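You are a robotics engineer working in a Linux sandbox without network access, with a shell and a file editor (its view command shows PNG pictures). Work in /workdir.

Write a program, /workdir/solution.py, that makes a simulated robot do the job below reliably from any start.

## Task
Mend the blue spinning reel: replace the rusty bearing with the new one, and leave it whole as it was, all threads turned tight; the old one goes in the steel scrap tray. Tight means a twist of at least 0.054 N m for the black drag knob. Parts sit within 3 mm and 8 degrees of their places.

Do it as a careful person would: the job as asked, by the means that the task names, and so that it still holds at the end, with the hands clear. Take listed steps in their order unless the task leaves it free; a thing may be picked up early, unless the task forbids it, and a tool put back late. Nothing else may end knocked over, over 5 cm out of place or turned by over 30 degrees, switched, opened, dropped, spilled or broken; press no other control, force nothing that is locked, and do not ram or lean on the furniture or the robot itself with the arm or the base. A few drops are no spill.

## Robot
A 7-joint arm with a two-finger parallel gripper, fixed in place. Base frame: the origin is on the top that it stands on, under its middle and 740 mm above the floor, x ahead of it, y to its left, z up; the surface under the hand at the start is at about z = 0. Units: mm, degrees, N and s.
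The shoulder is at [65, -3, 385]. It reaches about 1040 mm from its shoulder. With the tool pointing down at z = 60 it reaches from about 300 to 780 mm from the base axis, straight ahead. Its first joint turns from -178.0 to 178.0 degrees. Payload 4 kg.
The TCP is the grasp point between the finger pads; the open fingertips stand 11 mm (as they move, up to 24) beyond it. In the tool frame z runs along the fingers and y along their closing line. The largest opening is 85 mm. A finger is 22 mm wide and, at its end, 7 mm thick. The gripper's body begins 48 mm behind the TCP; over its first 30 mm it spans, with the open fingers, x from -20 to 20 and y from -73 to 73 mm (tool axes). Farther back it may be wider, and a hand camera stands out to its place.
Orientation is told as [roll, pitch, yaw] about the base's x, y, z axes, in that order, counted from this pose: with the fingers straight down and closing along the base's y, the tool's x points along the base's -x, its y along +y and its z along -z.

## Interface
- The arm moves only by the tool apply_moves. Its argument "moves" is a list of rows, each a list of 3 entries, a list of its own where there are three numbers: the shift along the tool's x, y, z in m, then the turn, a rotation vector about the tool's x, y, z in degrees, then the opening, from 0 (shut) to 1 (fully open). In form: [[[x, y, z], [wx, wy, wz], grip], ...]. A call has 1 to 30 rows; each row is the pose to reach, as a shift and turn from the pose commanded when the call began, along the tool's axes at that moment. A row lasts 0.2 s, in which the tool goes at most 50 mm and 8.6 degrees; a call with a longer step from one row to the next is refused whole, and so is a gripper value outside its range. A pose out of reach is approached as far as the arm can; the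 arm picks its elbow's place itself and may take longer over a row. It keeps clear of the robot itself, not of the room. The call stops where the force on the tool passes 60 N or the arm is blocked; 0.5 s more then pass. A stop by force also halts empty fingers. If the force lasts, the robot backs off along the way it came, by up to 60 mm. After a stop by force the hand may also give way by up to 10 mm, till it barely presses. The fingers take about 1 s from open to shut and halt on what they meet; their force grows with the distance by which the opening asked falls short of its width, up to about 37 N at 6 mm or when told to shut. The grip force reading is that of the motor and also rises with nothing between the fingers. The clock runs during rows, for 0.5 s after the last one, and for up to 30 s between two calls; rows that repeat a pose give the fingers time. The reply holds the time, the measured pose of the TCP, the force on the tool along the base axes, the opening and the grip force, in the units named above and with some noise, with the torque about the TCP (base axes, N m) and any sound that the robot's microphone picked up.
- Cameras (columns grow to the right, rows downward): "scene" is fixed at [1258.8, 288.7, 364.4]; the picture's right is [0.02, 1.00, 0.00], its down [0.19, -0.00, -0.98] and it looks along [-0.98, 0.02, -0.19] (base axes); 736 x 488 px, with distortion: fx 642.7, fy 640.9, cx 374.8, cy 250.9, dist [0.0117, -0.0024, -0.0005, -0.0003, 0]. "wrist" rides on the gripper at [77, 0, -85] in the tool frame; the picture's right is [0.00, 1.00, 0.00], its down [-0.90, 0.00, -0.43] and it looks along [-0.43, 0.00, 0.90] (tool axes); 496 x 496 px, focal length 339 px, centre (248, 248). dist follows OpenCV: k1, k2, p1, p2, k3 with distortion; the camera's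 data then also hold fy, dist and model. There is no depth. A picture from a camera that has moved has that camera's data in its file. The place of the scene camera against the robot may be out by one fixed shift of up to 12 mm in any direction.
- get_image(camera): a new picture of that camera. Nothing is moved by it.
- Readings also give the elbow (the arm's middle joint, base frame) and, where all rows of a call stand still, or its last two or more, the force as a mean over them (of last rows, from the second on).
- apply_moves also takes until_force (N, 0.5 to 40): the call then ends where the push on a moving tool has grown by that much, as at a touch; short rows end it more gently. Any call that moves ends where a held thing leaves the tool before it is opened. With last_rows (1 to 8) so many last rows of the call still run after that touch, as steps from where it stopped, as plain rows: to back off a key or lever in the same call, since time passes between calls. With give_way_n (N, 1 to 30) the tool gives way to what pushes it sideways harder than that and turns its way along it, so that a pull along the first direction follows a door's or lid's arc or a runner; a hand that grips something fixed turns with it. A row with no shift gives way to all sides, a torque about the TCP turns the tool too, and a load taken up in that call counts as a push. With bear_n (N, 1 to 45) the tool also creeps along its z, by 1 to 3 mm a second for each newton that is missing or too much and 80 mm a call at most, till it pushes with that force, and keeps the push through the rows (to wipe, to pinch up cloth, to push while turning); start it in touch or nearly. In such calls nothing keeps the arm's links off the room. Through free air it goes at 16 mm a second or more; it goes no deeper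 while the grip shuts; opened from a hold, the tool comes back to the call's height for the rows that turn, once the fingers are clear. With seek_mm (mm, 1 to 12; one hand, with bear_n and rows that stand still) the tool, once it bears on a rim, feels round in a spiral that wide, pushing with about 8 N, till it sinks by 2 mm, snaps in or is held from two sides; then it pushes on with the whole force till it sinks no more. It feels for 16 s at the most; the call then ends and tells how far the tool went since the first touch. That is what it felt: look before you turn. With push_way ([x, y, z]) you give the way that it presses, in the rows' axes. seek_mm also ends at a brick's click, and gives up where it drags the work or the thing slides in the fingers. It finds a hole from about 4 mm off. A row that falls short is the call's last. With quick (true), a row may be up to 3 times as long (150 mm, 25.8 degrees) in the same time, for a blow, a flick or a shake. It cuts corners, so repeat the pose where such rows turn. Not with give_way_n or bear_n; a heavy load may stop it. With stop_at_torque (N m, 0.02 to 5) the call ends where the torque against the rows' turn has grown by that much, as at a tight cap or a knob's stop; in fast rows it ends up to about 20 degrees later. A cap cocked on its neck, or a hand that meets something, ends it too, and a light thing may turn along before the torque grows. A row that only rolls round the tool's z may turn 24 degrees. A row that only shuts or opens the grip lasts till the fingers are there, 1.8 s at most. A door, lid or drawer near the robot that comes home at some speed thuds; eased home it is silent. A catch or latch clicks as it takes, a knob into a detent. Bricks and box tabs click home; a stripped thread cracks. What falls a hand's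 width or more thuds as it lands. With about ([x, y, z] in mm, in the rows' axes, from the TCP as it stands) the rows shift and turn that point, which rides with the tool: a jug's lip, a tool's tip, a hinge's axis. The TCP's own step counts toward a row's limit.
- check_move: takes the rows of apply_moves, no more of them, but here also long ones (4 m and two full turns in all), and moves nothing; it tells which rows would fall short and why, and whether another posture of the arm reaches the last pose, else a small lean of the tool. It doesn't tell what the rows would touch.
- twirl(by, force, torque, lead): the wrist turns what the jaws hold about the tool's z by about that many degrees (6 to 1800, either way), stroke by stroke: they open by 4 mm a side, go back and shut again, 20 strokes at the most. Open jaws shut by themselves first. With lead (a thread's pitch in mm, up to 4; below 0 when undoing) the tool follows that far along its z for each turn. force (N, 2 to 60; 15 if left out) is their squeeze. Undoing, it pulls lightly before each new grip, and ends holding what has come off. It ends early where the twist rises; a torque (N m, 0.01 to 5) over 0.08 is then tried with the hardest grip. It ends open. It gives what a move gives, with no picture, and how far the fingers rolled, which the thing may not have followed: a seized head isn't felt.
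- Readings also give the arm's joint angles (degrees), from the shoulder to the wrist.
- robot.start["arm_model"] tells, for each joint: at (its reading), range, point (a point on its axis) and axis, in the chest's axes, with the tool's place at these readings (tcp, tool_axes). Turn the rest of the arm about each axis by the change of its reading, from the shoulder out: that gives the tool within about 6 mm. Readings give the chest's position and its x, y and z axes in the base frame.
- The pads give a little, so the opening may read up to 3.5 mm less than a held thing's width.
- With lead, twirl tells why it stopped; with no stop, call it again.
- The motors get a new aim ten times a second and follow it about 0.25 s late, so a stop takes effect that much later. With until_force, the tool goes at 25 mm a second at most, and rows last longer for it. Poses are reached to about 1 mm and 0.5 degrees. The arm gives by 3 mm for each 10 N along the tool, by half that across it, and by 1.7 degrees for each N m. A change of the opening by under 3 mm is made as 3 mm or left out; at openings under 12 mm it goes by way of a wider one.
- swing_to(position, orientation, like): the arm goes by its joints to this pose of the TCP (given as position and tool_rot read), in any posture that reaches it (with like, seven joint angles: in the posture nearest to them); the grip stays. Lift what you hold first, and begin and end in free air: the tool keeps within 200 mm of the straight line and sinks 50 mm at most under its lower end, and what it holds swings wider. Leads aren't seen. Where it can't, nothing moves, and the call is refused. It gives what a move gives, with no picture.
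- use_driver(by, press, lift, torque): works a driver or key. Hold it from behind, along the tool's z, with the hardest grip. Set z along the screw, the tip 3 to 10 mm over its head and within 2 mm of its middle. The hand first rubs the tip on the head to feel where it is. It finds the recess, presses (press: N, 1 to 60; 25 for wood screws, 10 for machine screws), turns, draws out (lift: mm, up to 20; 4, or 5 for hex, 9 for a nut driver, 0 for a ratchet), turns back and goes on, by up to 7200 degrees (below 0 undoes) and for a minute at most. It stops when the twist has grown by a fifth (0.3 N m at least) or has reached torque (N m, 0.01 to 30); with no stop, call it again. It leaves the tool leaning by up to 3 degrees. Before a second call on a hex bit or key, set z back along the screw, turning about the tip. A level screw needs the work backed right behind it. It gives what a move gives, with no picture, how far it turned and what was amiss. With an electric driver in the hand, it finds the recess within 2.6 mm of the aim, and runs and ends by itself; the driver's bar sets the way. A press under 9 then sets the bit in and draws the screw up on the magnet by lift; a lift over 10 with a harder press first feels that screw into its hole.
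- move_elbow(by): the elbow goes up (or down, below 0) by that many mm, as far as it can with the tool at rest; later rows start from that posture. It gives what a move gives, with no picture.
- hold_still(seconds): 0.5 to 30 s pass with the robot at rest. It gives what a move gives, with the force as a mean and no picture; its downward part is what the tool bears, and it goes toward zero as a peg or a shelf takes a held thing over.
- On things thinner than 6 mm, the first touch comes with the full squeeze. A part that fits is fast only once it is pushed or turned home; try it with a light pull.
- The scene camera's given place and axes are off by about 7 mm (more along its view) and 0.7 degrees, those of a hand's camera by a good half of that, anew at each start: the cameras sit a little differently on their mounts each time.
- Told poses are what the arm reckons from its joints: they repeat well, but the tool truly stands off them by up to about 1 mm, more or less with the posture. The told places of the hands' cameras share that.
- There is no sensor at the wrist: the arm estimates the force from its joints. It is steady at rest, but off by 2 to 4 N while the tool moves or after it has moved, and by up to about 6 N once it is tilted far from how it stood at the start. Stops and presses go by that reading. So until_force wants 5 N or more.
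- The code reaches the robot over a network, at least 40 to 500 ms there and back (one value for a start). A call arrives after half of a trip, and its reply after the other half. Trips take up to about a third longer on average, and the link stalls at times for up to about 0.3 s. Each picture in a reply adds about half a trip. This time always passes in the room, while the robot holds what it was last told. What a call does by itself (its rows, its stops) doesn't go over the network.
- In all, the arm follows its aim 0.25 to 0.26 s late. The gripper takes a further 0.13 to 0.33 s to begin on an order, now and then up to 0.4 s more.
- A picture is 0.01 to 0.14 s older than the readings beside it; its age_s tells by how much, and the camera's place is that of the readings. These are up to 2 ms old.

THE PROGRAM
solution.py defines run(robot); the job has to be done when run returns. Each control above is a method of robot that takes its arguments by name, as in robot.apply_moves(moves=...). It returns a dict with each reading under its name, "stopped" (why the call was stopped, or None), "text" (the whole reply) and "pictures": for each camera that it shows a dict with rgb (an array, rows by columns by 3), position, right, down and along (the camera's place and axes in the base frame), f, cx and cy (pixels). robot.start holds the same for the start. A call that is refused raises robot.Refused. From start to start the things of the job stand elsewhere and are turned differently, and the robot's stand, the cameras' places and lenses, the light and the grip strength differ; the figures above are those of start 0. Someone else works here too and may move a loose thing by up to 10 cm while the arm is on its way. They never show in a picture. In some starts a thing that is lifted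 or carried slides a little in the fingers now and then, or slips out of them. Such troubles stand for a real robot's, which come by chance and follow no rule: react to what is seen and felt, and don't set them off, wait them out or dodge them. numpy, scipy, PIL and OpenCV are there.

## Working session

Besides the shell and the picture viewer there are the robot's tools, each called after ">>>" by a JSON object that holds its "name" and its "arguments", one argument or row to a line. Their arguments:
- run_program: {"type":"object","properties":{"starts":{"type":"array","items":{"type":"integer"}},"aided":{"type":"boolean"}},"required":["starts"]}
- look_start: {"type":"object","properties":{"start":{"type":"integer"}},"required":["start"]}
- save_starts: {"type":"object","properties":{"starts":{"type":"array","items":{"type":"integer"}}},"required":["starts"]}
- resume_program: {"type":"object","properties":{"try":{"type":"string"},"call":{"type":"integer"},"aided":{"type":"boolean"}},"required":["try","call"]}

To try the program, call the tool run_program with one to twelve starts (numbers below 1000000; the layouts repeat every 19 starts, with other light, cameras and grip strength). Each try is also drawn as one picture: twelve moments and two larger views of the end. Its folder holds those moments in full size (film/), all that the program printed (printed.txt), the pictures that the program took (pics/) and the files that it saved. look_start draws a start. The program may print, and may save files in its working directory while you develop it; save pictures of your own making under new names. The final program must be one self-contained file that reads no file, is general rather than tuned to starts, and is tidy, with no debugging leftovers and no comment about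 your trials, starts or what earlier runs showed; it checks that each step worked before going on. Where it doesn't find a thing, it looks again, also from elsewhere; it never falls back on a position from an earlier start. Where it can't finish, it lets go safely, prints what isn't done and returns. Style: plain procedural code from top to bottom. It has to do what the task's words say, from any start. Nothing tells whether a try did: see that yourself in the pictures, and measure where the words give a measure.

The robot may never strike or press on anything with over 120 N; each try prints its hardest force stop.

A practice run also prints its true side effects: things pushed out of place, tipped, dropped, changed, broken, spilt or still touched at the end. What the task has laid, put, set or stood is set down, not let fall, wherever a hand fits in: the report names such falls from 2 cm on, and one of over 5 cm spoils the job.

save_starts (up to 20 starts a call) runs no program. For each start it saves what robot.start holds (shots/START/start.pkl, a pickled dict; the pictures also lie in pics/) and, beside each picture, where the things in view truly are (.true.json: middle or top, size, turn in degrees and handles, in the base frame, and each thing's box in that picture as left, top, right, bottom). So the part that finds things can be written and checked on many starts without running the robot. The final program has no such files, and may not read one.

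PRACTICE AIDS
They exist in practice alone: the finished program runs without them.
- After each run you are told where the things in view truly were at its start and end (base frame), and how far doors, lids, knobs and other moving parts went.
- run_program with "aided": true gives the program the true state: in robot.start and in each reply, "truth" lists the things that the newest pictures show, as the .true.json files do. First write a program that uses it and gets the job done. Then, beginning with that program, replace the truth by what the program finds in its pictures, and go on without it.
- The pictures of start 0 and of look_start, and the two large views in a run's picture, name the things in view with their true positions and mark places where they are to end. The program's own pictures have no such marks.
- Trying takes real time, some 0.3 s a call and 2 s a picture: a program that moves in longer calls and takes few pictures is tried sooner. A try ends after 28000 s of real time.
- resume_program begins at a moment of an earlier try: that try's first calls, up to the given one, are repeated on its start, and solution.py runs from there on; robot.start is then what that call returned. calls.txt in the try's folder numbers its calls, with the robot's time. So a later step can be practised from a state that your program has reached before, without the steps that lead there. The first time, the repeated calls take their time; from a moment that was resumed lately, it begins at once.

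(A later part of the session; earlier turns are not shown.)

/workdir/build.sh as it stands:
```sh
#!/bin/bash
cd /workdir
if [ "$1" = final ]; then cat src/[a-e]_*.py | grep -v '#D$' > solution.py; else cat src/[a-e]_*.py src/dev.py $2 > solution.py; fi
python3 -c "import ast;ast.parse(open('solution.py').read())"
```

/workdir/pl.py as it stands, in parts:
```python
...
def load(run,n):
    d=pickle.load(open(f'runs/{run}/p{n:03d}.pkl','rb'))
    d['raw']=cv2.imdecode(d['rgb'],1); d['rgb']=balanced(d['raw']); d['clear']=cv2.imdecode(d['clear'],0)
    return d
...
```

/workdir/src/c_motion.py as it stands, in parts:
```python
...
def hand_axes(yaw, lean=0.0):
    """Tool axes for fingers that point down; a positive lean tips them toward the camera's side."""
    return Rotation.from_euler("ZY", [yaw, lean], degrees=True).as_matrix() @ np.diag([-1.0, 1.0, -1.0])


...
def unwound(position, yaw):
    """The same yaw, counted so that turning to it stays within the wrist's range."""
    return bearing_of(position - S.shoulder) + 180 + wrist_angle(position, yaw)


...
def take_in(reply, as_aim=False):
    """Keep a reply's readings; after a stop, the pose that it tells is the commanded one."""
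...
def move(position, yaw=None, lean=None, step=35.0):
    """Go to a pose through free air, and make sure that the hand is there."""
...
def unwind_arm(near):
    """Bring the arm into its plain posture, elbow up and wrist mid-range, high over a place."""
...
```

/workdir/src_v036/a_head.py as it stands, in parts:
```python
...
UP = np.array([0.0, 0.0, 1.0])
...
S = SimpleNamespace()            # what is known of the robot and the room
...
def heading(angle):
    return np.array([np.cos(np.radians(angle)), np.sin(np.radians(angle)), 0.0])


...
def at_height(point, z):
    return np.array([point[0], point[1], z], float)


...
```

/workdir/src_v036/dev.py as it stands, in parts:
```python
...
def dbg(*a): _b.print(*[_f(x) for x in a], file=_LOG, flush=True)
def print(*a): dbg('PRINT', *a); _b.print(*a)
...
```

View /workdir/runs/037_start125/film.png

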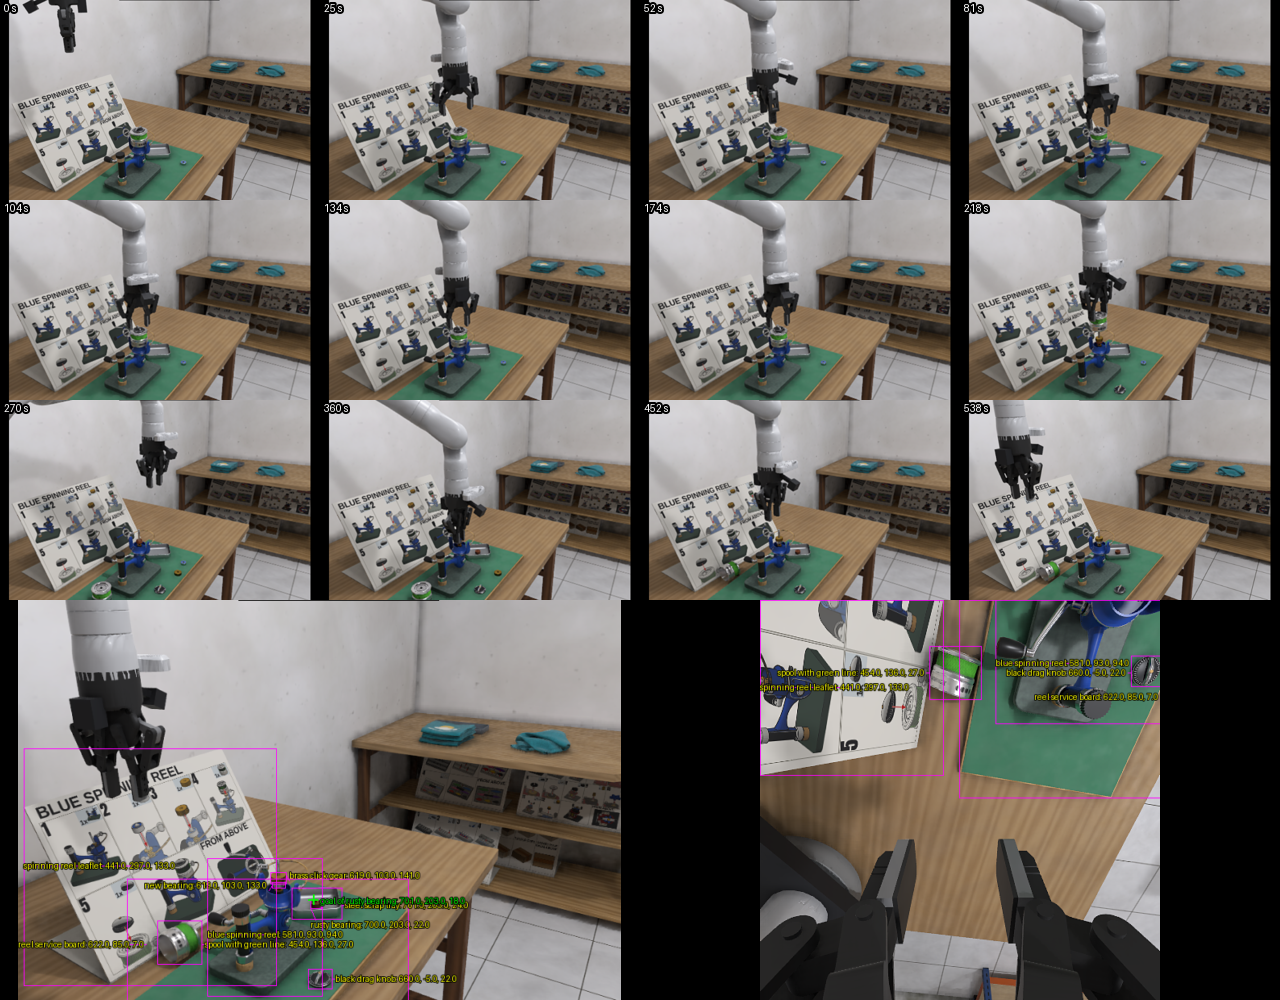

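```bash
cd /workdir && python3 - <<'EOF'
import json, numpy as np, glob
def things(n):
    out={}
    for cam in('scene','wrist'):
        t=json.load(open(f'shots/{n}/pics/000_{cam}.true.json'))
        t=t if isinstance(t,list) else t.get('things',t)
        for x in t: out[x['name']]=x
    return out
print(json.dumps(things(11),indent=0)[:2500].replace('\n',' '))
for n in list(range(19))+[1004]:
    t=things(n)
    L=t.get('spinning reel leaflet'); K=t.get('black drag knob'); 
    if L and K:
        y=np.radians(K['yaw']); ex=np.array([np.cos(y),np.sin(y)]); ey=np.array([-ex[1],ex[0]])
        d=np.array(L['centre'][:2])-K['centre'][:2]
        print(n,'leaflet in reel frame',(d@ex).round(),(d@ey).round(),'dyaw',(L['yaw']-K['yaw']+180)%360-180,L.get('size'),L['centre'][2])
    else: print(n, list(t))
EOF
cat t33.py; cat mkres.py; cat runs/037_start125/printed.txt; grep -n LEAFLET src/*.py
```

```text
{ "new bearing": { "name": "new bearing", "centre": [ 772.0, 112.0, 18.0 ], "size": [ 20.0, 20.0, 9.0 ], "yaw": 79.0, "tilt": 0, "foot_top_z": [ 14.0, 23.0 ] }, "spool with green line": { "name": "spool with green line", "centre": [ 619.0, 103.0, 148.0 ], "size": [ 57.0, 55.0, 47.0 ], "yaw": 45.0, "tilt": 0, "foot_top_z": [ 125.0, 172.0 ], "box": [ 190, 301, 245, 369 ] }, "black drag knob": { "name": "black drag knob", "centre": [ 619.0, 103.0, 177.0 ], "size": [ 35.0, 35.0, 16.0 ], "yaw": 45.0, "tilt": 0, "foot_top_z": [ 169.0, 185.0 ], "box": [ 199, 335, 235, 364 ] }, "scrap": { "name": "scrap", "top": [ 701.0, 203.0, 18.0 ], "size": [ 84.0, 74.0 ], "yaw": -9.0 }, "spinning reel leaflet": { "name": "spinning reel leaflet", "centre": [ 441.0, 296.0, 133.0 ], "size": [ 420.0, 193.0, 265.0 ], "yaw": 42.0, "tilt": 0, "foot_top_z": [ 0.0, 265.0 ], "box": [ 205, 0, 496, 320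 ] }, "blue spinning reel": { "name": "blue spinning reel", "centre": [ 580.0, 93.0, 94.0 ], "size": [ 179.0, 156.0, 160.0 ], "yaw": 45.0, "tilt": 0, "foot_top_z": [ 14.0, 174.0 ], "box": [ 133, 191, 275, 367 ] }, "reel service board": { "name": "reel service board", "centre": [ 622.0, 85.0, 7.0 ], "size": [ 440.0, 250.0, 14.0 ], "yaw": 45.0, "tilt": 0, "foot_top_z": [ 0.0, 14.0 ], "box": [ 33, 87, 374, 394 ] }, "steel scrap tray": { "name": "steel scrap tray", "centre": [ 701.0, 203.0, 24.0 ], "size": [ 90.0, 80.0, 20.0 ], "yaw": -9.0, "tilt": 0, "foot_top_z": [ 14.0, 34.0 ], "box": [ 263, 294, 326, 352 ] } }
0 leaflet in reel frame -115.0 267.0 dyaw -5.0 [420.0, 193.0, 265.0] 133.0
1 ['new bearing', 'spool with green line', 'black drag knob', 'scrap', 'steel scrap tray']
2 leaflet in reel frame -105.0 260.0 dyaw 5.0 [420.0, 193.0, 265.0] 133.0
3 leaflet in reel frame 88.0 254.0 dyaw 2.0 [420.0, 193.0, 265.0] 133.0
4 leaflet in reel frame 83.0 263.0 dyaw 10.0 [420.0, 193.0, 265.0] 133.0
5 ['new bearing', 'spool with green line', 'black drag knob', 'scrap', 'blue spinning reel']
6 ['new bearing', 'spool with green line', 'black drag knob', 'scrap']
7 leaflet in reel frame 13.0 279.0 dyaw -8.0 [420.0, 193.0, 265.0] 133.0
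8 leaflet in reel frame 81.0 240.0 dyaw 5.0 [420.0, 193.0, 265.0] 133.0
9 ['new bearing', 'spool with green line', 'black drag knob', 'scrap', 'blue spinning reel', 'reel service board']
10 leaflet in reel frame 2.0 256.0 dyaw 7.0 [420.0, 193.0, 265.0] 133.0
11 leaflet in reel frame 11.0 262.0 dyaw -3.0 [420.0, 193.0, 265.0] 133.0
12 ['new bearing', 'spool with green line', 'black drag knob', 'scrap', 'blue spinning reel', 'reel service board']
13 ['new bearing', 'spool with green line', 'black drag knob', 'scrap', 'steel scrap tray']
14 leaflet in reel frame -5.0 235.0 dyaw 0.0 [420.0, 193.0, 265.0] 133.0
15 leaflet in reel frame 49.0 260.0 dyaw 1.0 [420.0, 193.0, 265.0] 133.0
16 leaflet in reel frame -27.0 276.0 dyaw -2.0 [420.0, 193.0, 265.0] 133.0
17 leaflet in reel frame 40.0 274.0 dyaw -3.0 [420.0, 193.0, 265.0] 133.0
18 ['new bearing', 'spool with green line', 'black drag knob', 'scrap', 'steel scrap tray']
1004 ['new bearing', 'spool with green line', 'black drag knob', 'scrap', 'steel scrap tray']
exec(open('pl.py').read())
import time
def tryit(run,ns,name,fn):
    ps=[load(run,n) for n in ns]
    state(ps[0]); S.links=np.array([420.787, 314.483, 309.601]); S.shoulder=np.array([60.1,0,384.7]); S.yaw=200; S.held=None; S.failed_grips=[]; S.parked_at={}
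    lie=fn(ps); t=time.time()
    g=plan_grip(name,lie); print(run,ns,lie.face,lie.tilt,lie.toward,g,round(time.time()-t,1))
    if g:
        S.places.pop(name,None); S.last_seen={name:lie.face}; S.yaw=g.yaw
        S.held=SimpleNamespace(name=name,width=g.width,square=False,lean=slant_to(lie,g.yaw,g.lean),slide=g.slide,bite=g.bite,hold=g.hold); t=time.time()
        r=free_spot(); print('   ',S.held.lean,r[0],r[2],round(time.time()-t,1))
k='drag knob'
tryit('032_start57',(5,6,7,8),k,lambda ps:upturned_knob(ps,np.array([314.3,148.3,19.])))
tryit('032_start57',(12,13,14,15),k,lambda ps:upturned_knob(ps,np.array([431.35,226,19.])))
tryit('033_start57',(16,17,18,19),k,lambda ps:upturned_knob(ps,np.array([417,221,19.])))
tryit('033_start57',(23,24,25,26),k,lambda ps:upturned_knob(ps,np.array([434,224,19.])))
tryit('033_start57',(78,79,80,81),k,lambda ps:lie_of(ps,np.array([481.55,185.67,16.15]),74,140))
tryit('030_start57',(5,6,7,8),k,lambda ps:upturned_knob(ps,np.array([316.8,149,19.])))
tryit('030_start57',(5,),'spool',lambda ps:lie_of(ps,np.array([470,230,16.5]),180,0))
tryit('030_start57',(5,),'spool',lambda ps:lie_of(ps,np.array([470,230,41.5]),90,0))
tryit('030_start57',(5,),'spool',lambda ps:lie_of(ps,np.array([470,250,41.5]),90,130))
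"""mkres.py run pic first_step 'extra python'  -> res.py, a harness that resumes the job at a step"""
import sys, pickle, numpy as np, re
run, n, first, extra = sys.argv[1], int(sys.argv[2]), int(sys.argv[3]), (sys.argv[4] if len(sys.argv) > 4 else 'pass')
d = pickle.load(open(f'runs/{run}/p{n:03d}.pkl', 'rb'))
s = int(run.split('start')[1].split('_')[0]) % 19
st = pickle.load(open(f'shots/{s}/start.pkl', 'rb'))
L = lambda a: 'np.array(%r)' % np.round(np.array(a, float), 3).tolist()
stack = {1: 4, 2: 3, 3: 2, 4: 1, 5: 0, 6: 1, 7: 2, 8: 3}[first]
stack = (['rusty bearing' if first < 5 else 'new bearing', 'click gear', 'spool', 'drag knob'])[:stack]
joints = np.array(st['arm_model']['point']) + st['chest position']
open('res.py', 'w').write(f'''
_run2 = run
def run(robot):
    start = dict(robot.start)
    start.setdefault("arm_model", {dict(point=np.array(st['arm_model']['point']).tolist())!r})
    start["arm_model"] = dict(start["arm_model"], at=start["joint angles"])
    class R:
        def __getattr__(s, n): return start if n == "start" else getattr(robot, n)
    _run2(R())
_attempt = attempt; _K = [0]
def attempt(step, *parts):
    _K[0] += 1
    if _K[0] == 1:
        S.links = {L(np.linalg.norm(np.diff([*joints[1::2], st["position"]], axis=0), axis=1))}
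        S.shoulder = {L([*joints[0][:2], joints[1][2]])}
        S.reel, S.board, S.tray, S.camera_error = {L(d['reel'])}, {L(d['board'])}, {L(d['tray'])}, {L(d['error'])}
        S.places = {{{', '.join('%r: %s' % (k, L(v)) for k, v in d['places'].items())}}}
        S.last_seen = dict(S.places); S.stack = {stack!r}; S.grip = min(1.0, S.reply["width"] / 85); S.first_turns = {{'drag knob': S.reel[2], 'spool': S.reel[2] + 20}}
        {extra}
    if _K[0] > {first}: _attempt(step, *parts)
''')
the spool slipped out of the fingers; trying again
there is no room to grip the spool; trying again
there is no room to grip the spool; trying again
there is no room to grip the spool; trying again
there is no room to grip the spool; trying again
there is no room to grip the spool; trying again
there is no room to grip the spool; trying again
Could not fit the spool: too many attempts failed.
Not done: fit the spool; screw the drag knob tight.
src/a_head.py:53:LEAFLET_SHAPES = [(0, 330 + 25 * i, 0, 340, 200, 0, min(55 * (i + 1), 270)) for i in range(5)]
src/b_vision.py:249:    allowed &= (outside(points, placed(LEAFLET_SHAPES[0], S.reel)) > 15) & (outside(points, (*near[:2], 0, 0, 0, reach)) < 0)
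src/c_motion.py:86:    for shape in LEAFLET_SHAPES:
src/d_look.py:148:    off_limits |= outside(points[::2, ::2], placed(LEAFLET_SHAPES[0], S.reel)) < -10
src/e_task.py:151:    cost += 60 * (outside(spots, placed(LEAFLET_SHAPES[0], S.reel)) < 75)
```

```bash
cd /workdir && python3 - <<'EOF'
import glob, json, numpy as np, cv2
ims=[]
for d in sorted(glob.glob('runs/0[123]*_start*/pics/000_scene.json')):
    c=json.load(open(d)); p=np.array(c['position']);r,dn,a=[np.array(c[k]) for k in('right','down','along')]
    v=np.array([-20,175,200])-p
    u,w=c['cx']+c['f']*(v@r)/(v@a), c['cy']+c['f']*(v@dn)/(v@a)
    n=d.split('start')[1].split('/')[0]
    if v@a>0 and 20<u<716 and 10<w<480 and n not in [i[0] for i in ims]:
        im=cv2.imread(d.replace('.json','.png')); cv2.circle(im,(int(u),int(w)),8,(0,0,255),2)
        cv2.putText(im,n,(10,60),0,2,(255,0,0),4); ims.append((n,cv2.resize(im,(245,162),interpolation=cv2.INTER_AREA)))
print(len(ims))
t=[i[1] for i in ims][:42]
while len(t)%6: t.append(np.zeros_like(t[0]))
cv2.imwrite('m.png',np.vstack([np.hstack(t[i:i+6]) for i in range(0,len(t),6)]))
EOF
grep -n "j \[\(9\|10\)[0-9]" runs/019_start13/log.txt | cut -c1-220 | head -20
```

```text
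41
242:   . apply 7  355.20 (794) [271.9, 490.8, 126.3] [-0.6, 50.0, 168.8] F [-1.3, 0.7, 1.3] Tz -0.15 w 19.20 j [109, 29, -127]
243:   . apply 3  356.60 (796) [320.7, 481.6, 83.9] [-0.2, 50.0, 169.0] F [-1.2, 0.1, 1.7] Tz -0.12 w 19.20 j [105, 30, -128]
244:   . apply 12 {'until_force': 8.0} 359.70 (803) [354.3, 475.1, 55.4] [-0.1, 50.0, 169.0] F [-1.7, 0.6, -0.4] Tz -0.11 w 19.20 j [102, 32, -128]
245:   . apply 15 {'until_force': 5.5} 363.00 (809) [354.0, 475.8, 40.3] [-0.1, 50.0, 169.0] F [-1.2, -1.4, 3.0] Tz 0.16 w 19.20 j [102, 31, -129]
247:   . apply 1  364.30 (813) [354.0, 475.8, 40.2] [-0.1, 50.0, 169.0] F [-1.5, -1.3, 2.4] Tz 0.15 w 30.40 j [102, 31, -129]
248:   . apply 5  366.20 (815) [270.1, 490.4, 125.9] [-0.2, 50.0, 169.0] F [-2.2, 0.8, 1.0] Tz -0.03 w 30.40 j [108, 28, -128]
```

View /workdir/m.png

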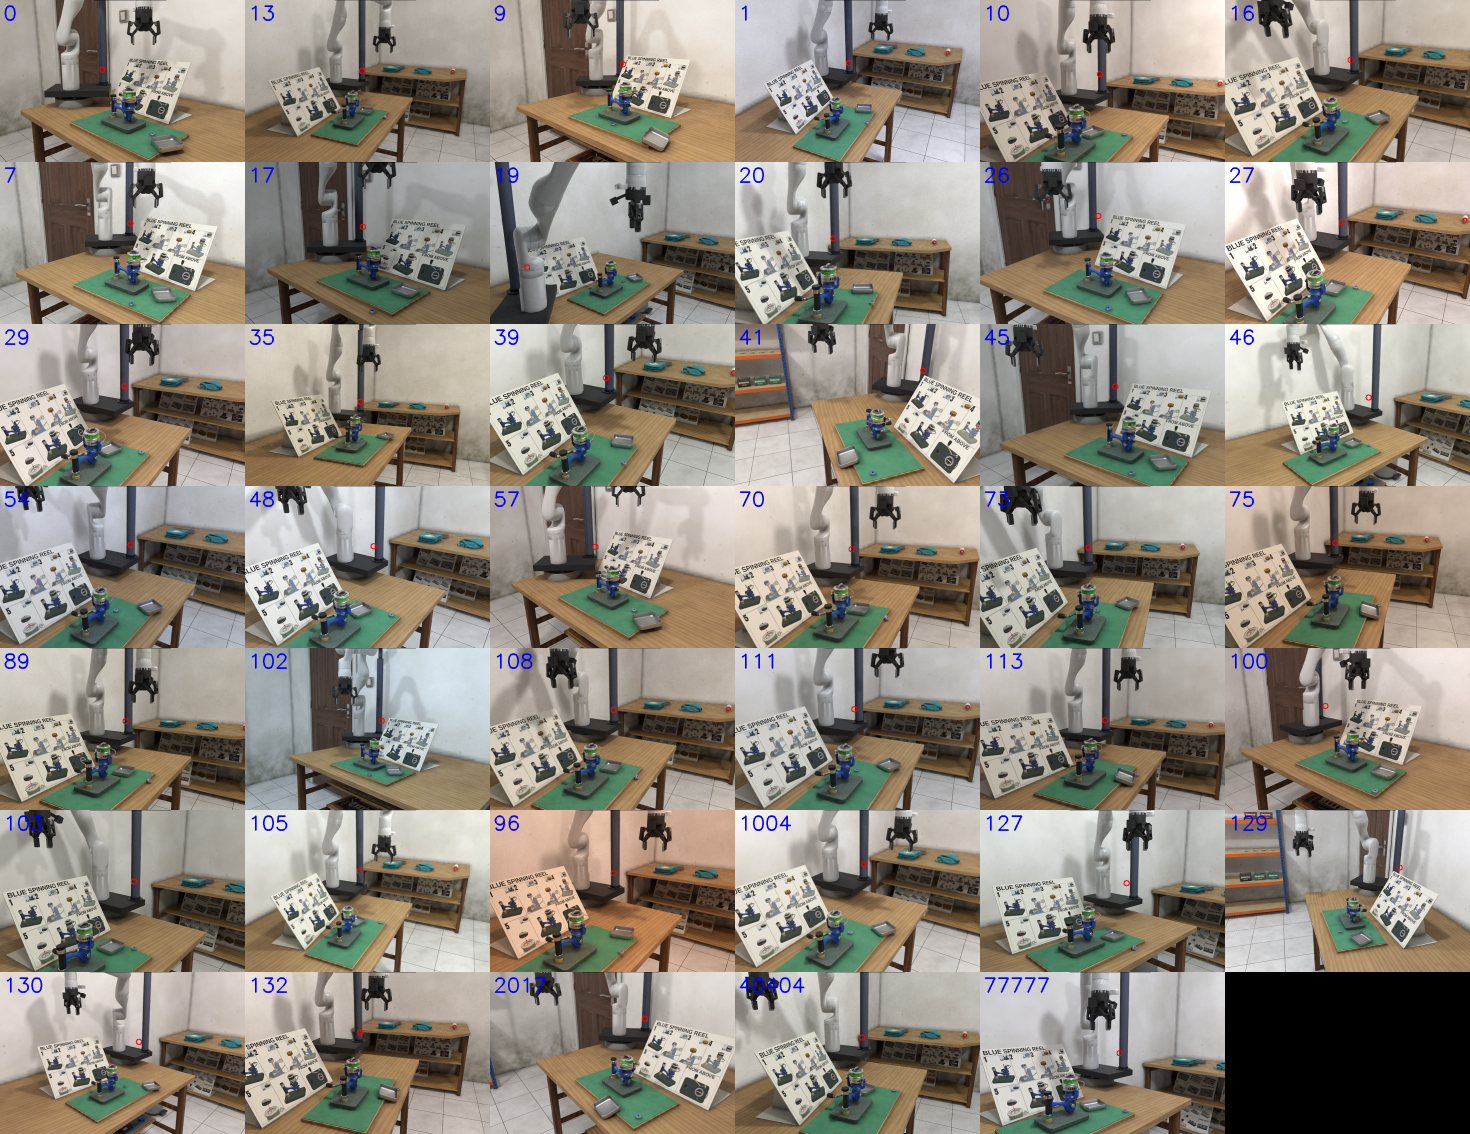

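```bash
cd /workdir && python3 - <<'EOF'
import glob, json, numpy as np, cv2
A=[];B=[];seen=set()
for d in sorted(glob.glob('runs/0[123]*_start*/pics/000_scene.json')):
    n=d.split('start')[1].split('/')[0]
    if n in seen: continue
    seen.add(n)
    c=json.load(open(d)); p=np.array(c['position']);r,dn,a=[np.array(c[k]) for k in('right','down','along')]
    v=np.array([-60,160,330])-p
    u,w=c['cx']+c['f']*(v@r)/(v@a), c['cy']+c['f']*(v@dn)/(v@a)
    if not(v@a>0 and 60<u<676 and 10<w<480): continue
    im=cv2.imread(d.replace('.json','.png')).astype(float)[int(w)-3:int(w)+4].mean(0)
    m=(im[:,0]>1.2*im[:,2])&(im.max(1)<130)&(abs(np.arange(736)-u)<70)
    k=np.nonzero(m)[0]
    if 12<len(k)<45 and k[-1]-k[0]<len(k)+4:
        ray=a+r*(k.mean()-c['cx'])/c['f']+dn*(w-c['cy'])/c['f']; nn=np.array([-ray[1],ray[0]]);nn/=np.linalg.norm(nn)
        A.append(nn);B.append(nn@p[:2])
A=np.array(A);B=np.array(B);x=np.linalg.lstsq(A,B,rcond=None)[0];print(len(B),x,(A@x-B).round())
EOF
cat > probe1004.py <<'EOF'

def _run(robot):
    joints = np.array(robot.start["arm_model"]["point"]) + robot.start["chest position"]
    S.__dict__.clear()
    S.__dict__.update(robot=robot, grip=1.0, held=None, camera_error=np.zeros(6), shoulder=at_height(joints[0], joints[1][2]),
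        links=np.linalg.norm(np.diff([*joints[1::2], robot.start["position"]], axis=0), axis=1), entry=None)
    take_in(robot.start, as_aim=True)
    near = np.array([519., 375., 0])
    way = near - S.aim; way[2] = 0
    move(S.aim + 100 * way / np.linalg.norm(way))
    unwind_arm(near)
    for pos, ori in (([700, 100, 900], [0, -180, 0]), ([620, 100, 950], [0, 165, 0]), ([620, 100, 950], [0, 165, 180]), ([500, -450, 950], [0, 165, -50]), ([500, -450, 950], [0, 195, 130])):
        try:
            take_in(robot.swing_to(position=pos, orientation=ori), as_aim=True)
            p = robot.get_image(camera='wrist')['pictures']['wrist']; dbg(p['position'], p['along'])
        except robot.Refused as e: pass
EOF
./build.sh dev probe1004.py
```

```text
15 [-86.64588867 155.79377406] [-12. -10.   6.   5. -10.  14.  15. -18.  12.  -6.   2.  17.  19. -23.
  -4.]
```

>>> {"name": "run_program", "arguments": {
  "starts": [1004]
}}

```text
start 1004: the program ran to its end; ended at 11 s after 9 calls; force stops 0; side effects: none; picture: runs/041_start1004/film.png
truly, at the start (base frame, mm): new bearing middle [384.0, 361.0, 18.0], turned -19.0 degrees; spool with green line middle [490.0, 365.0, 148.0], turned 180.0 degrees; black drag knob middle [490.0, 365.0, 177.0], turned 180.0 degrees; scrap top [283.0, 478.0, 18.0], turned -27.0 degrees; steel scrap tray middle [283.0, 478.0, 24.0], turned -27.0 degrees
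truly, at the end (base frame, mm): new bearing middle [384.0, 361.0, 18.0], turned -19.0 degrees; spool with green line middle [490.0, 365.0, 148.0], turned 180.0 degrees; black drag knob middle [490.0, 365.0, 177.0], turned 180.0 degrees; scrap top [283.0, 478.0, 18.0], turned -27.0 degrees; blue spinning reel middle [524.0, 345.0, 94.0], turned 180.0 degrees; reel service board middle [500.0, 380.0, 7.0], turned 180.0 degrees; spinning reel leaflet middle [517.0, 89.0, 133.0], turned 178.0 degrees
```

```bash
cd /workdir && cp final_v036.py solution.py; cut -c1-330 runs/041_start1004/log.txt; ls runs/041_start1004/pics
```

```text
   . apply 3  1.40 (1) [169.6, 431.6, 348.7] [0.0, 0.1, 0.0] F [-0.5, -0.4, -1.1] Tz 0.16 w 85.10 j [73, -4, 103]
   . apply 2  2.60 (2) [168.2, 430.9, 400.4] [0.1, 0.0, 0.0] F [0.1, -0.4, -1.5] Tz 0.12 w 85.10 j [72, -4, 103]
   . swing 0 {'position': [519.0, 375.0, 420.0], 'orientation': [0.0, 0.0, -140.73779975456404], 'like': [39.26220024543596, 30.0, 0.0, 70.0, 0.0, 80.0, 0.0]} 8.50 (7) [518.9, 374.7, 419.6] [0.0, 0.0, -140.5] F [0.0, 0.4, -0.7] Tz 0.14 w 85.10 j [44, 15, 5]
   . apply 1  9.50 (9) [519.1, 374.8, 420.8] [0.0, 0.0, -141.0] F [0.9, 0.3, -0.9] Tz 0.05 w 85.10 j [44, 15, 5]
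REFUSED swing_to it found no way there; nothing moved
REFUSED swing_to it found no way there; nothing moved
REFUSED swing_to it found no way there; nothing moved
REFUSED swing_to it found no way there; nothing moved
REFUSED swing_to it found no way there; nothing moved
CPU 0.02 wall 11.46
000_scene.json
000_scene.png
000_wrist.json
000_wrist.png
```

```bash
cd /workdir && cat > probe1004.py <<'EOF'

def _run(robot):
    joints = np.array(robot.start["arm_model"]["point"]) + robot.start["chest position"]
    S.__dict__.clear()
    S.__dict__.update(robot=robot, grip=1.0, held=None, camera_error=np.zeros(6), shoulder=at_height(joints[0], joints[1][2]),
        links=np.linalg.norm(np.diff([*joints[1::2], robot.start["position"]], axis=0), axis=1), entry=None)
    take_in(robot.start, as_aim=True)
    near = np.array([519., 375., 0])
    way = near - S.aim; way[2] = 0
    move(S.aim + 100 * way / np.linalg.norm(way))
    unwind_arm(np.array([500., 0, 0]))
    move(np.array([480., -100, 540]), unwound(np.array([480., -100, 540]), 200))
    got = 0
    for pos, b, el in (([550, 0, 650], 90, -20), ([520, 50, 700], 105, 0), ([480, 50, 750], 115, 10), ([450, 0, 800], 120, 10), ([400, -100, 800], 110, 10), ([450, -100, 800], 105, 10), ([500, -100, 800], 100, 10)):
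        z = np.cos(np.radians(el)) * heading(b) + np.sin(np.radians(el)) * UP
        x = heading(b - 90); axes = np.array([x, np.cross(z, x), z]).T
        ori = Rotation.from_matrix(axes @ hand_axes(0).T).as_euler('xyz', degrees=True).tolist()
        try:
            take_in(robot.swing_to(position=pos, orientation=ori), as_aim=True)
            p = robot.get_image(camera='wrist')['pictures']['wrist']; dbg(p['position'], p['along'])
        except robot.Refused as e: pass
EOF
./build.sh dev probe1004.py
```

```text
(no output)
```

>>> {"name": "run_program", "arguments": {
  "starts": [1004]
}}

```text
start 1004: the program ran to its end; ended at 16 s after 13 calls; force stops 0; side effects: none; picture: runs/042_start1004/film.png
truly, at the start (base frame, mm): new bearing middle [384.0, 361.0, 18.0], turned -19.0 degrees; spool with green line middle [490.0, 365.0, 148.0], turned 180.0 degrees; black drag knob middle [490.0, 365.0, 177.0], turned 180.0 degrees; scrap top [283.0, 478.0, 18.0], turned -27.0 degrees; steel scrap tray middle [283.0, 478.0, 24.0], turned -27.0 degrees
truly, at the end (base frame, mm): new bearing middle [384.0, 361.0, 18.0], turned -19.0 degrees; spool with green line middle [490.0, 365.0, 148.0], turned 180.0 degrees; black drag knob middle [490.0, 365.0, 177.0], turned 180.0 degrees; scrap top [283.0, 478.0, 18.0], turned -27.0 degrees
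```

```bash
cd /workdir && cp final_v036.py solution.py; d=$(ls -d runs/*_start1004 | tail -1); echo $d; cut -c1-330 $d/log.txt; ls $d/pics; python3 - <<EOF
import glob,cv2,numpy as np
t=[cv2.imread(f) for f in sorted(glob.glob('$d/pics/*wrist.png'))][1:]
if t:
    t=[cv2.resize(i,(400,400)) for i in t]
    while len(t)%4: t.append(np.zeros_like(t[0]))
    cv2.imwrite('m.png',np.vstack([np.hstack(t[i:i+4]) for i in range(0,len(t),4)]))
EOF
```

```text
runs/042_start1004
   . apply 3  1.20 (1) [169.2, 431.7, 349.0] [0.1, 0.2, 0.0] F [-1.2, -0.7, -1.3] Tz 0.15 w 85.10 j [73, -4, 103]
   . apply 2  2.40 (2) [168.5, 431.6, 400.1] [0.0, 0.0, 0.0] F [0.0, -0.9, -2.0] Tz 0.13 w 85.10 j [72, -4, 103]
   . swing 0 {'position': [500.0, 0.0, 420.0], 'orientation': [0.0, 0.0, -179.98697527198772], 'like': [0.01302472801231147, 30.0, 0.0, 70.0, 0.0, 80.0, 0.0]} 8.70 (8) [499.8, 0.1, 420.1] [-0.1, 0.2, -179.8] F [-0.1, 0.6, -0.4] Tz 0.12 w 85.10 j [-8, -10, -3]
   . apply 1  9.70 (10) [500.0, 0.3, 420.2] [0.2, -0.2, 179.8] F [0.1, -1.4, -1.8] Tz 0.17 w 85.10 j [-7, -10, -3]
   . apply 5  11.60 (12) [480.5, -100.0, 540.5] [0.0, 0.0, -160.1] F [-0.7, 0.4, -1.6] Tz 0.10 w 85.10 j [-20, -10, 31]
   . swing 0 {'position': [550, 0, 650], 'orientation': [-70.00000000000003, 0.0, 180.0]} 14.20 (15) [542.9, 35.9, 592.3] [-49.9, 3.2, -174.6] F [0.0, -3.6, -0.5] Tz 0.02 w 85.10 j [-40, -47, 0]
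     >> the forearm leant on something, up to 37 N | hardest press of base, trunk or arm so far: 34 N | stops so far: 1 | stopped: the arm was blocked; the commanded pose is now the measured one
[621.5 -21.7 650.8] [-0.46  0.65 -0.6 ]
REFUSED swing_to it found no way there; nothing moved
REFUSED swing_to it found no way there; nothing moved
REFUSED swing_to it found no way there; nothing moved
REFUSED swing_to it found no way there; nothing moved
REFUSED swing_to it found no way there; nothing moved
REFUSED swing_to it found no way there; nothing moved
CPU 0.04 wall 24.41
000_scene.json
000_scene.png
000_wrist.json
000_wrist.png
009_wrist.json
009_wrist.png
```

View /workdir/runs/042_start1004/film.png

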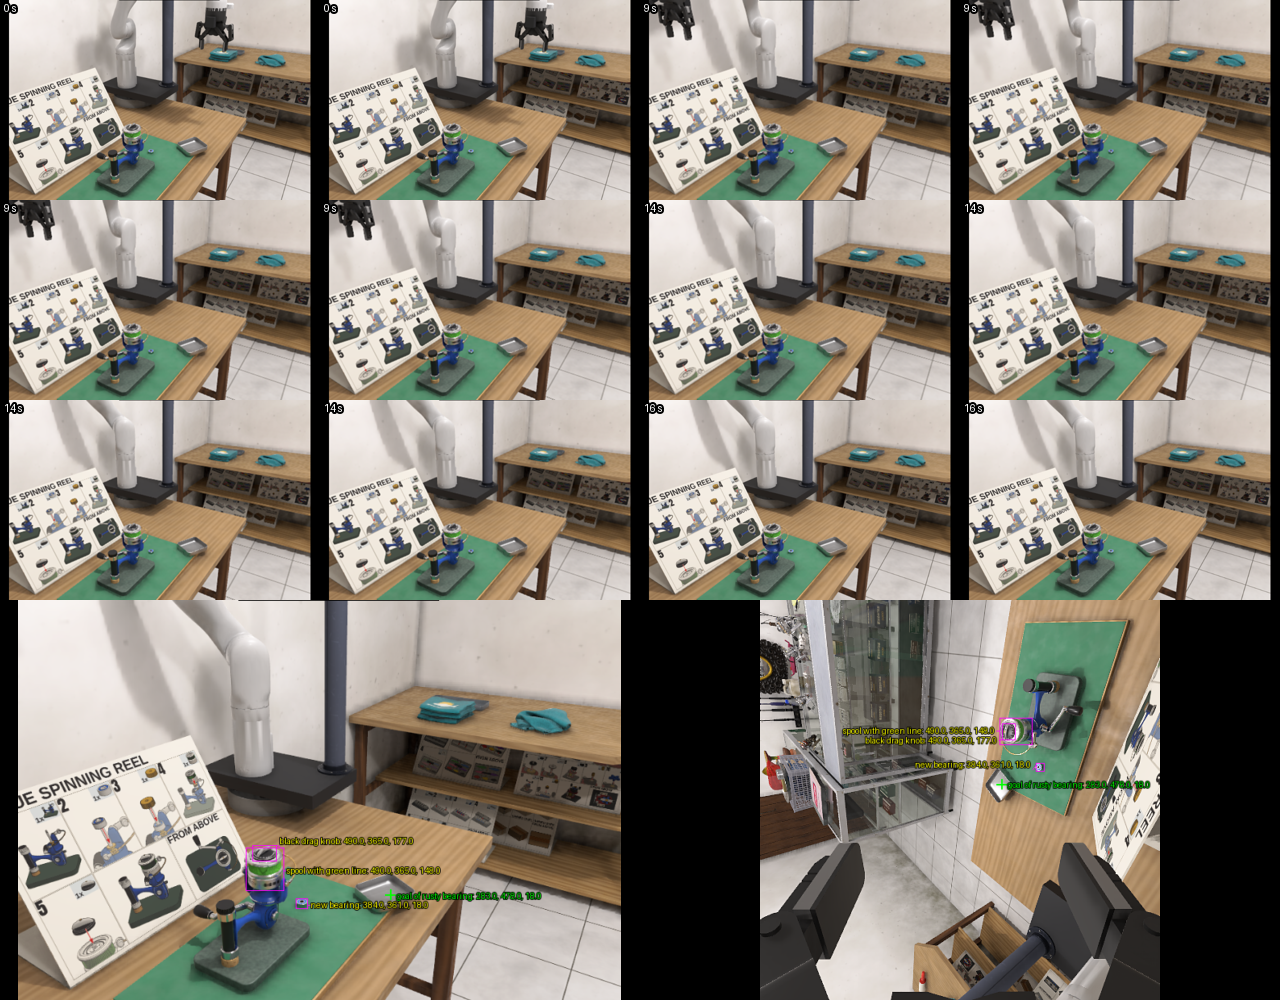

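```bash
cd /workdir && grep -l "hardest press" runs/*/log.txt; grep -h "hardest press" runs/*/log.txt | cut -c1-200 | sort | uniq -c | sort -rn | head; python3 - <<'EOF'
import glob, json, numpy as np
seen=set();out=[]
for d in sorted(glob.glob('runs/0*_start*/pics/000_scene.json'))+glob.glob('shots/*/pics/000_scene.json'):
    n=d.split('start')[-1].split('/')[0] if 'runs' in d else d.split('/')[1]
    if n in seen: continue
    seen.add(n)
    c=json.load(open(d)); p=np.array(c['position']);r,dn,a=[np.array(c[k]) for k in('right','down','along')]
    v=np.array([50,100,850])-p
    u,w=c['cx']+c['f']*(v@r)/(v@a), c['cy']+c['f']*(v@dn)/(v@a)
    out.append((round(w),round(u),n,p.round().tolist(),d))
for o in sorted(out,reverse=True)[:14]: print(o)
print([ (o[2],o[3]) for o in out if np.hypot(o[3][0],o[3][1])<700])
EOF
```

```text
runs/042_start1004/log.txt
      1      >> the forearm leant on something, up to 37 N | hardest press of base, trunk or arm so far: 34 N | stops so far: 1 | stopped: the arm was blocked; the commanded pose is now the measured one
(-32, 385, '102', [1827.0, 52.0, 414.0], 'runs/026_start102/pics/000_scene.json')
(-34, 305, '35', [1557.0, 825.0, 402.0], 'runs/020_start35/pics/000_scene.json')
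(-59, 307, '13', [1526.0, 896.0, 509.0], 'runs/014_start13/pics/000_scene.json')
(-76, 377, '130', [1256.0, 1163.0, 588.0], 'runs/037_start130/pics/000_scene.json')
(-78, 390, '46', [1141.0, 1191.0, 553.0], 'runs/021_start46/pics/000_scene.json')
(-103, 368, '77777', [984.0, 1010.0, 354.0], 'runs/037_start77777/pics/000_scene.json')
(-110, 326, '113', [1261.0, 821.0, 397.0], 'runs/026_start113/pics/000_scene.json')
(-115, 287, '1', [1347.0, 881.0, 694.0], 'runs/015_start1/pics/000_scene.json')
(-118, 394, '127', [1045.0, 1051.0, 418.0], 'runs/037_start127/pics/000_scene.json')
(-118, 291, '105', [1393.0, 866.0, 655.0], 'runs/036_start105/pics/000_scene.json')
(-119, 325, '89', [1182.0, 865.0, 400.0], 'runs/022_start89/pics/000_scene.json')
(-124, 368, '9', [1476.0, 41.0, 368.0], 'runs/014_start9/pics/000_scene.json')
(-127, 505, '129', [1558.0, 614.0, 630.0], 'runs/037_start129/pics/000_scene.json')
(-138, 303, '10', [1119.0, 821.0, 392.0], 'runs/015_start10/pics/000_scene.json')
[('11', [311.0, -604.0, 460.0]), ('25', [336.0, -499.0, 364.0]), ('36', [333.0, -534.0, 501.0]), ('38', [290.0, -528.0, 395.0]), ('43', [-171.0, -673.0, 481.0]), ('47', [326.0, -594.0, 411.0]), ('55', [165.0, -460.0, 480.0]), ('66', [194.0, -589.0, 398.0]), ('110', [253.0, -617.0, 478.0]), ('95', [274.0, -516.0, 435.0]), ('114', [324.0, -526.0, 428.0]), ('131', [379.0, -584.0, 491.0])]
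```

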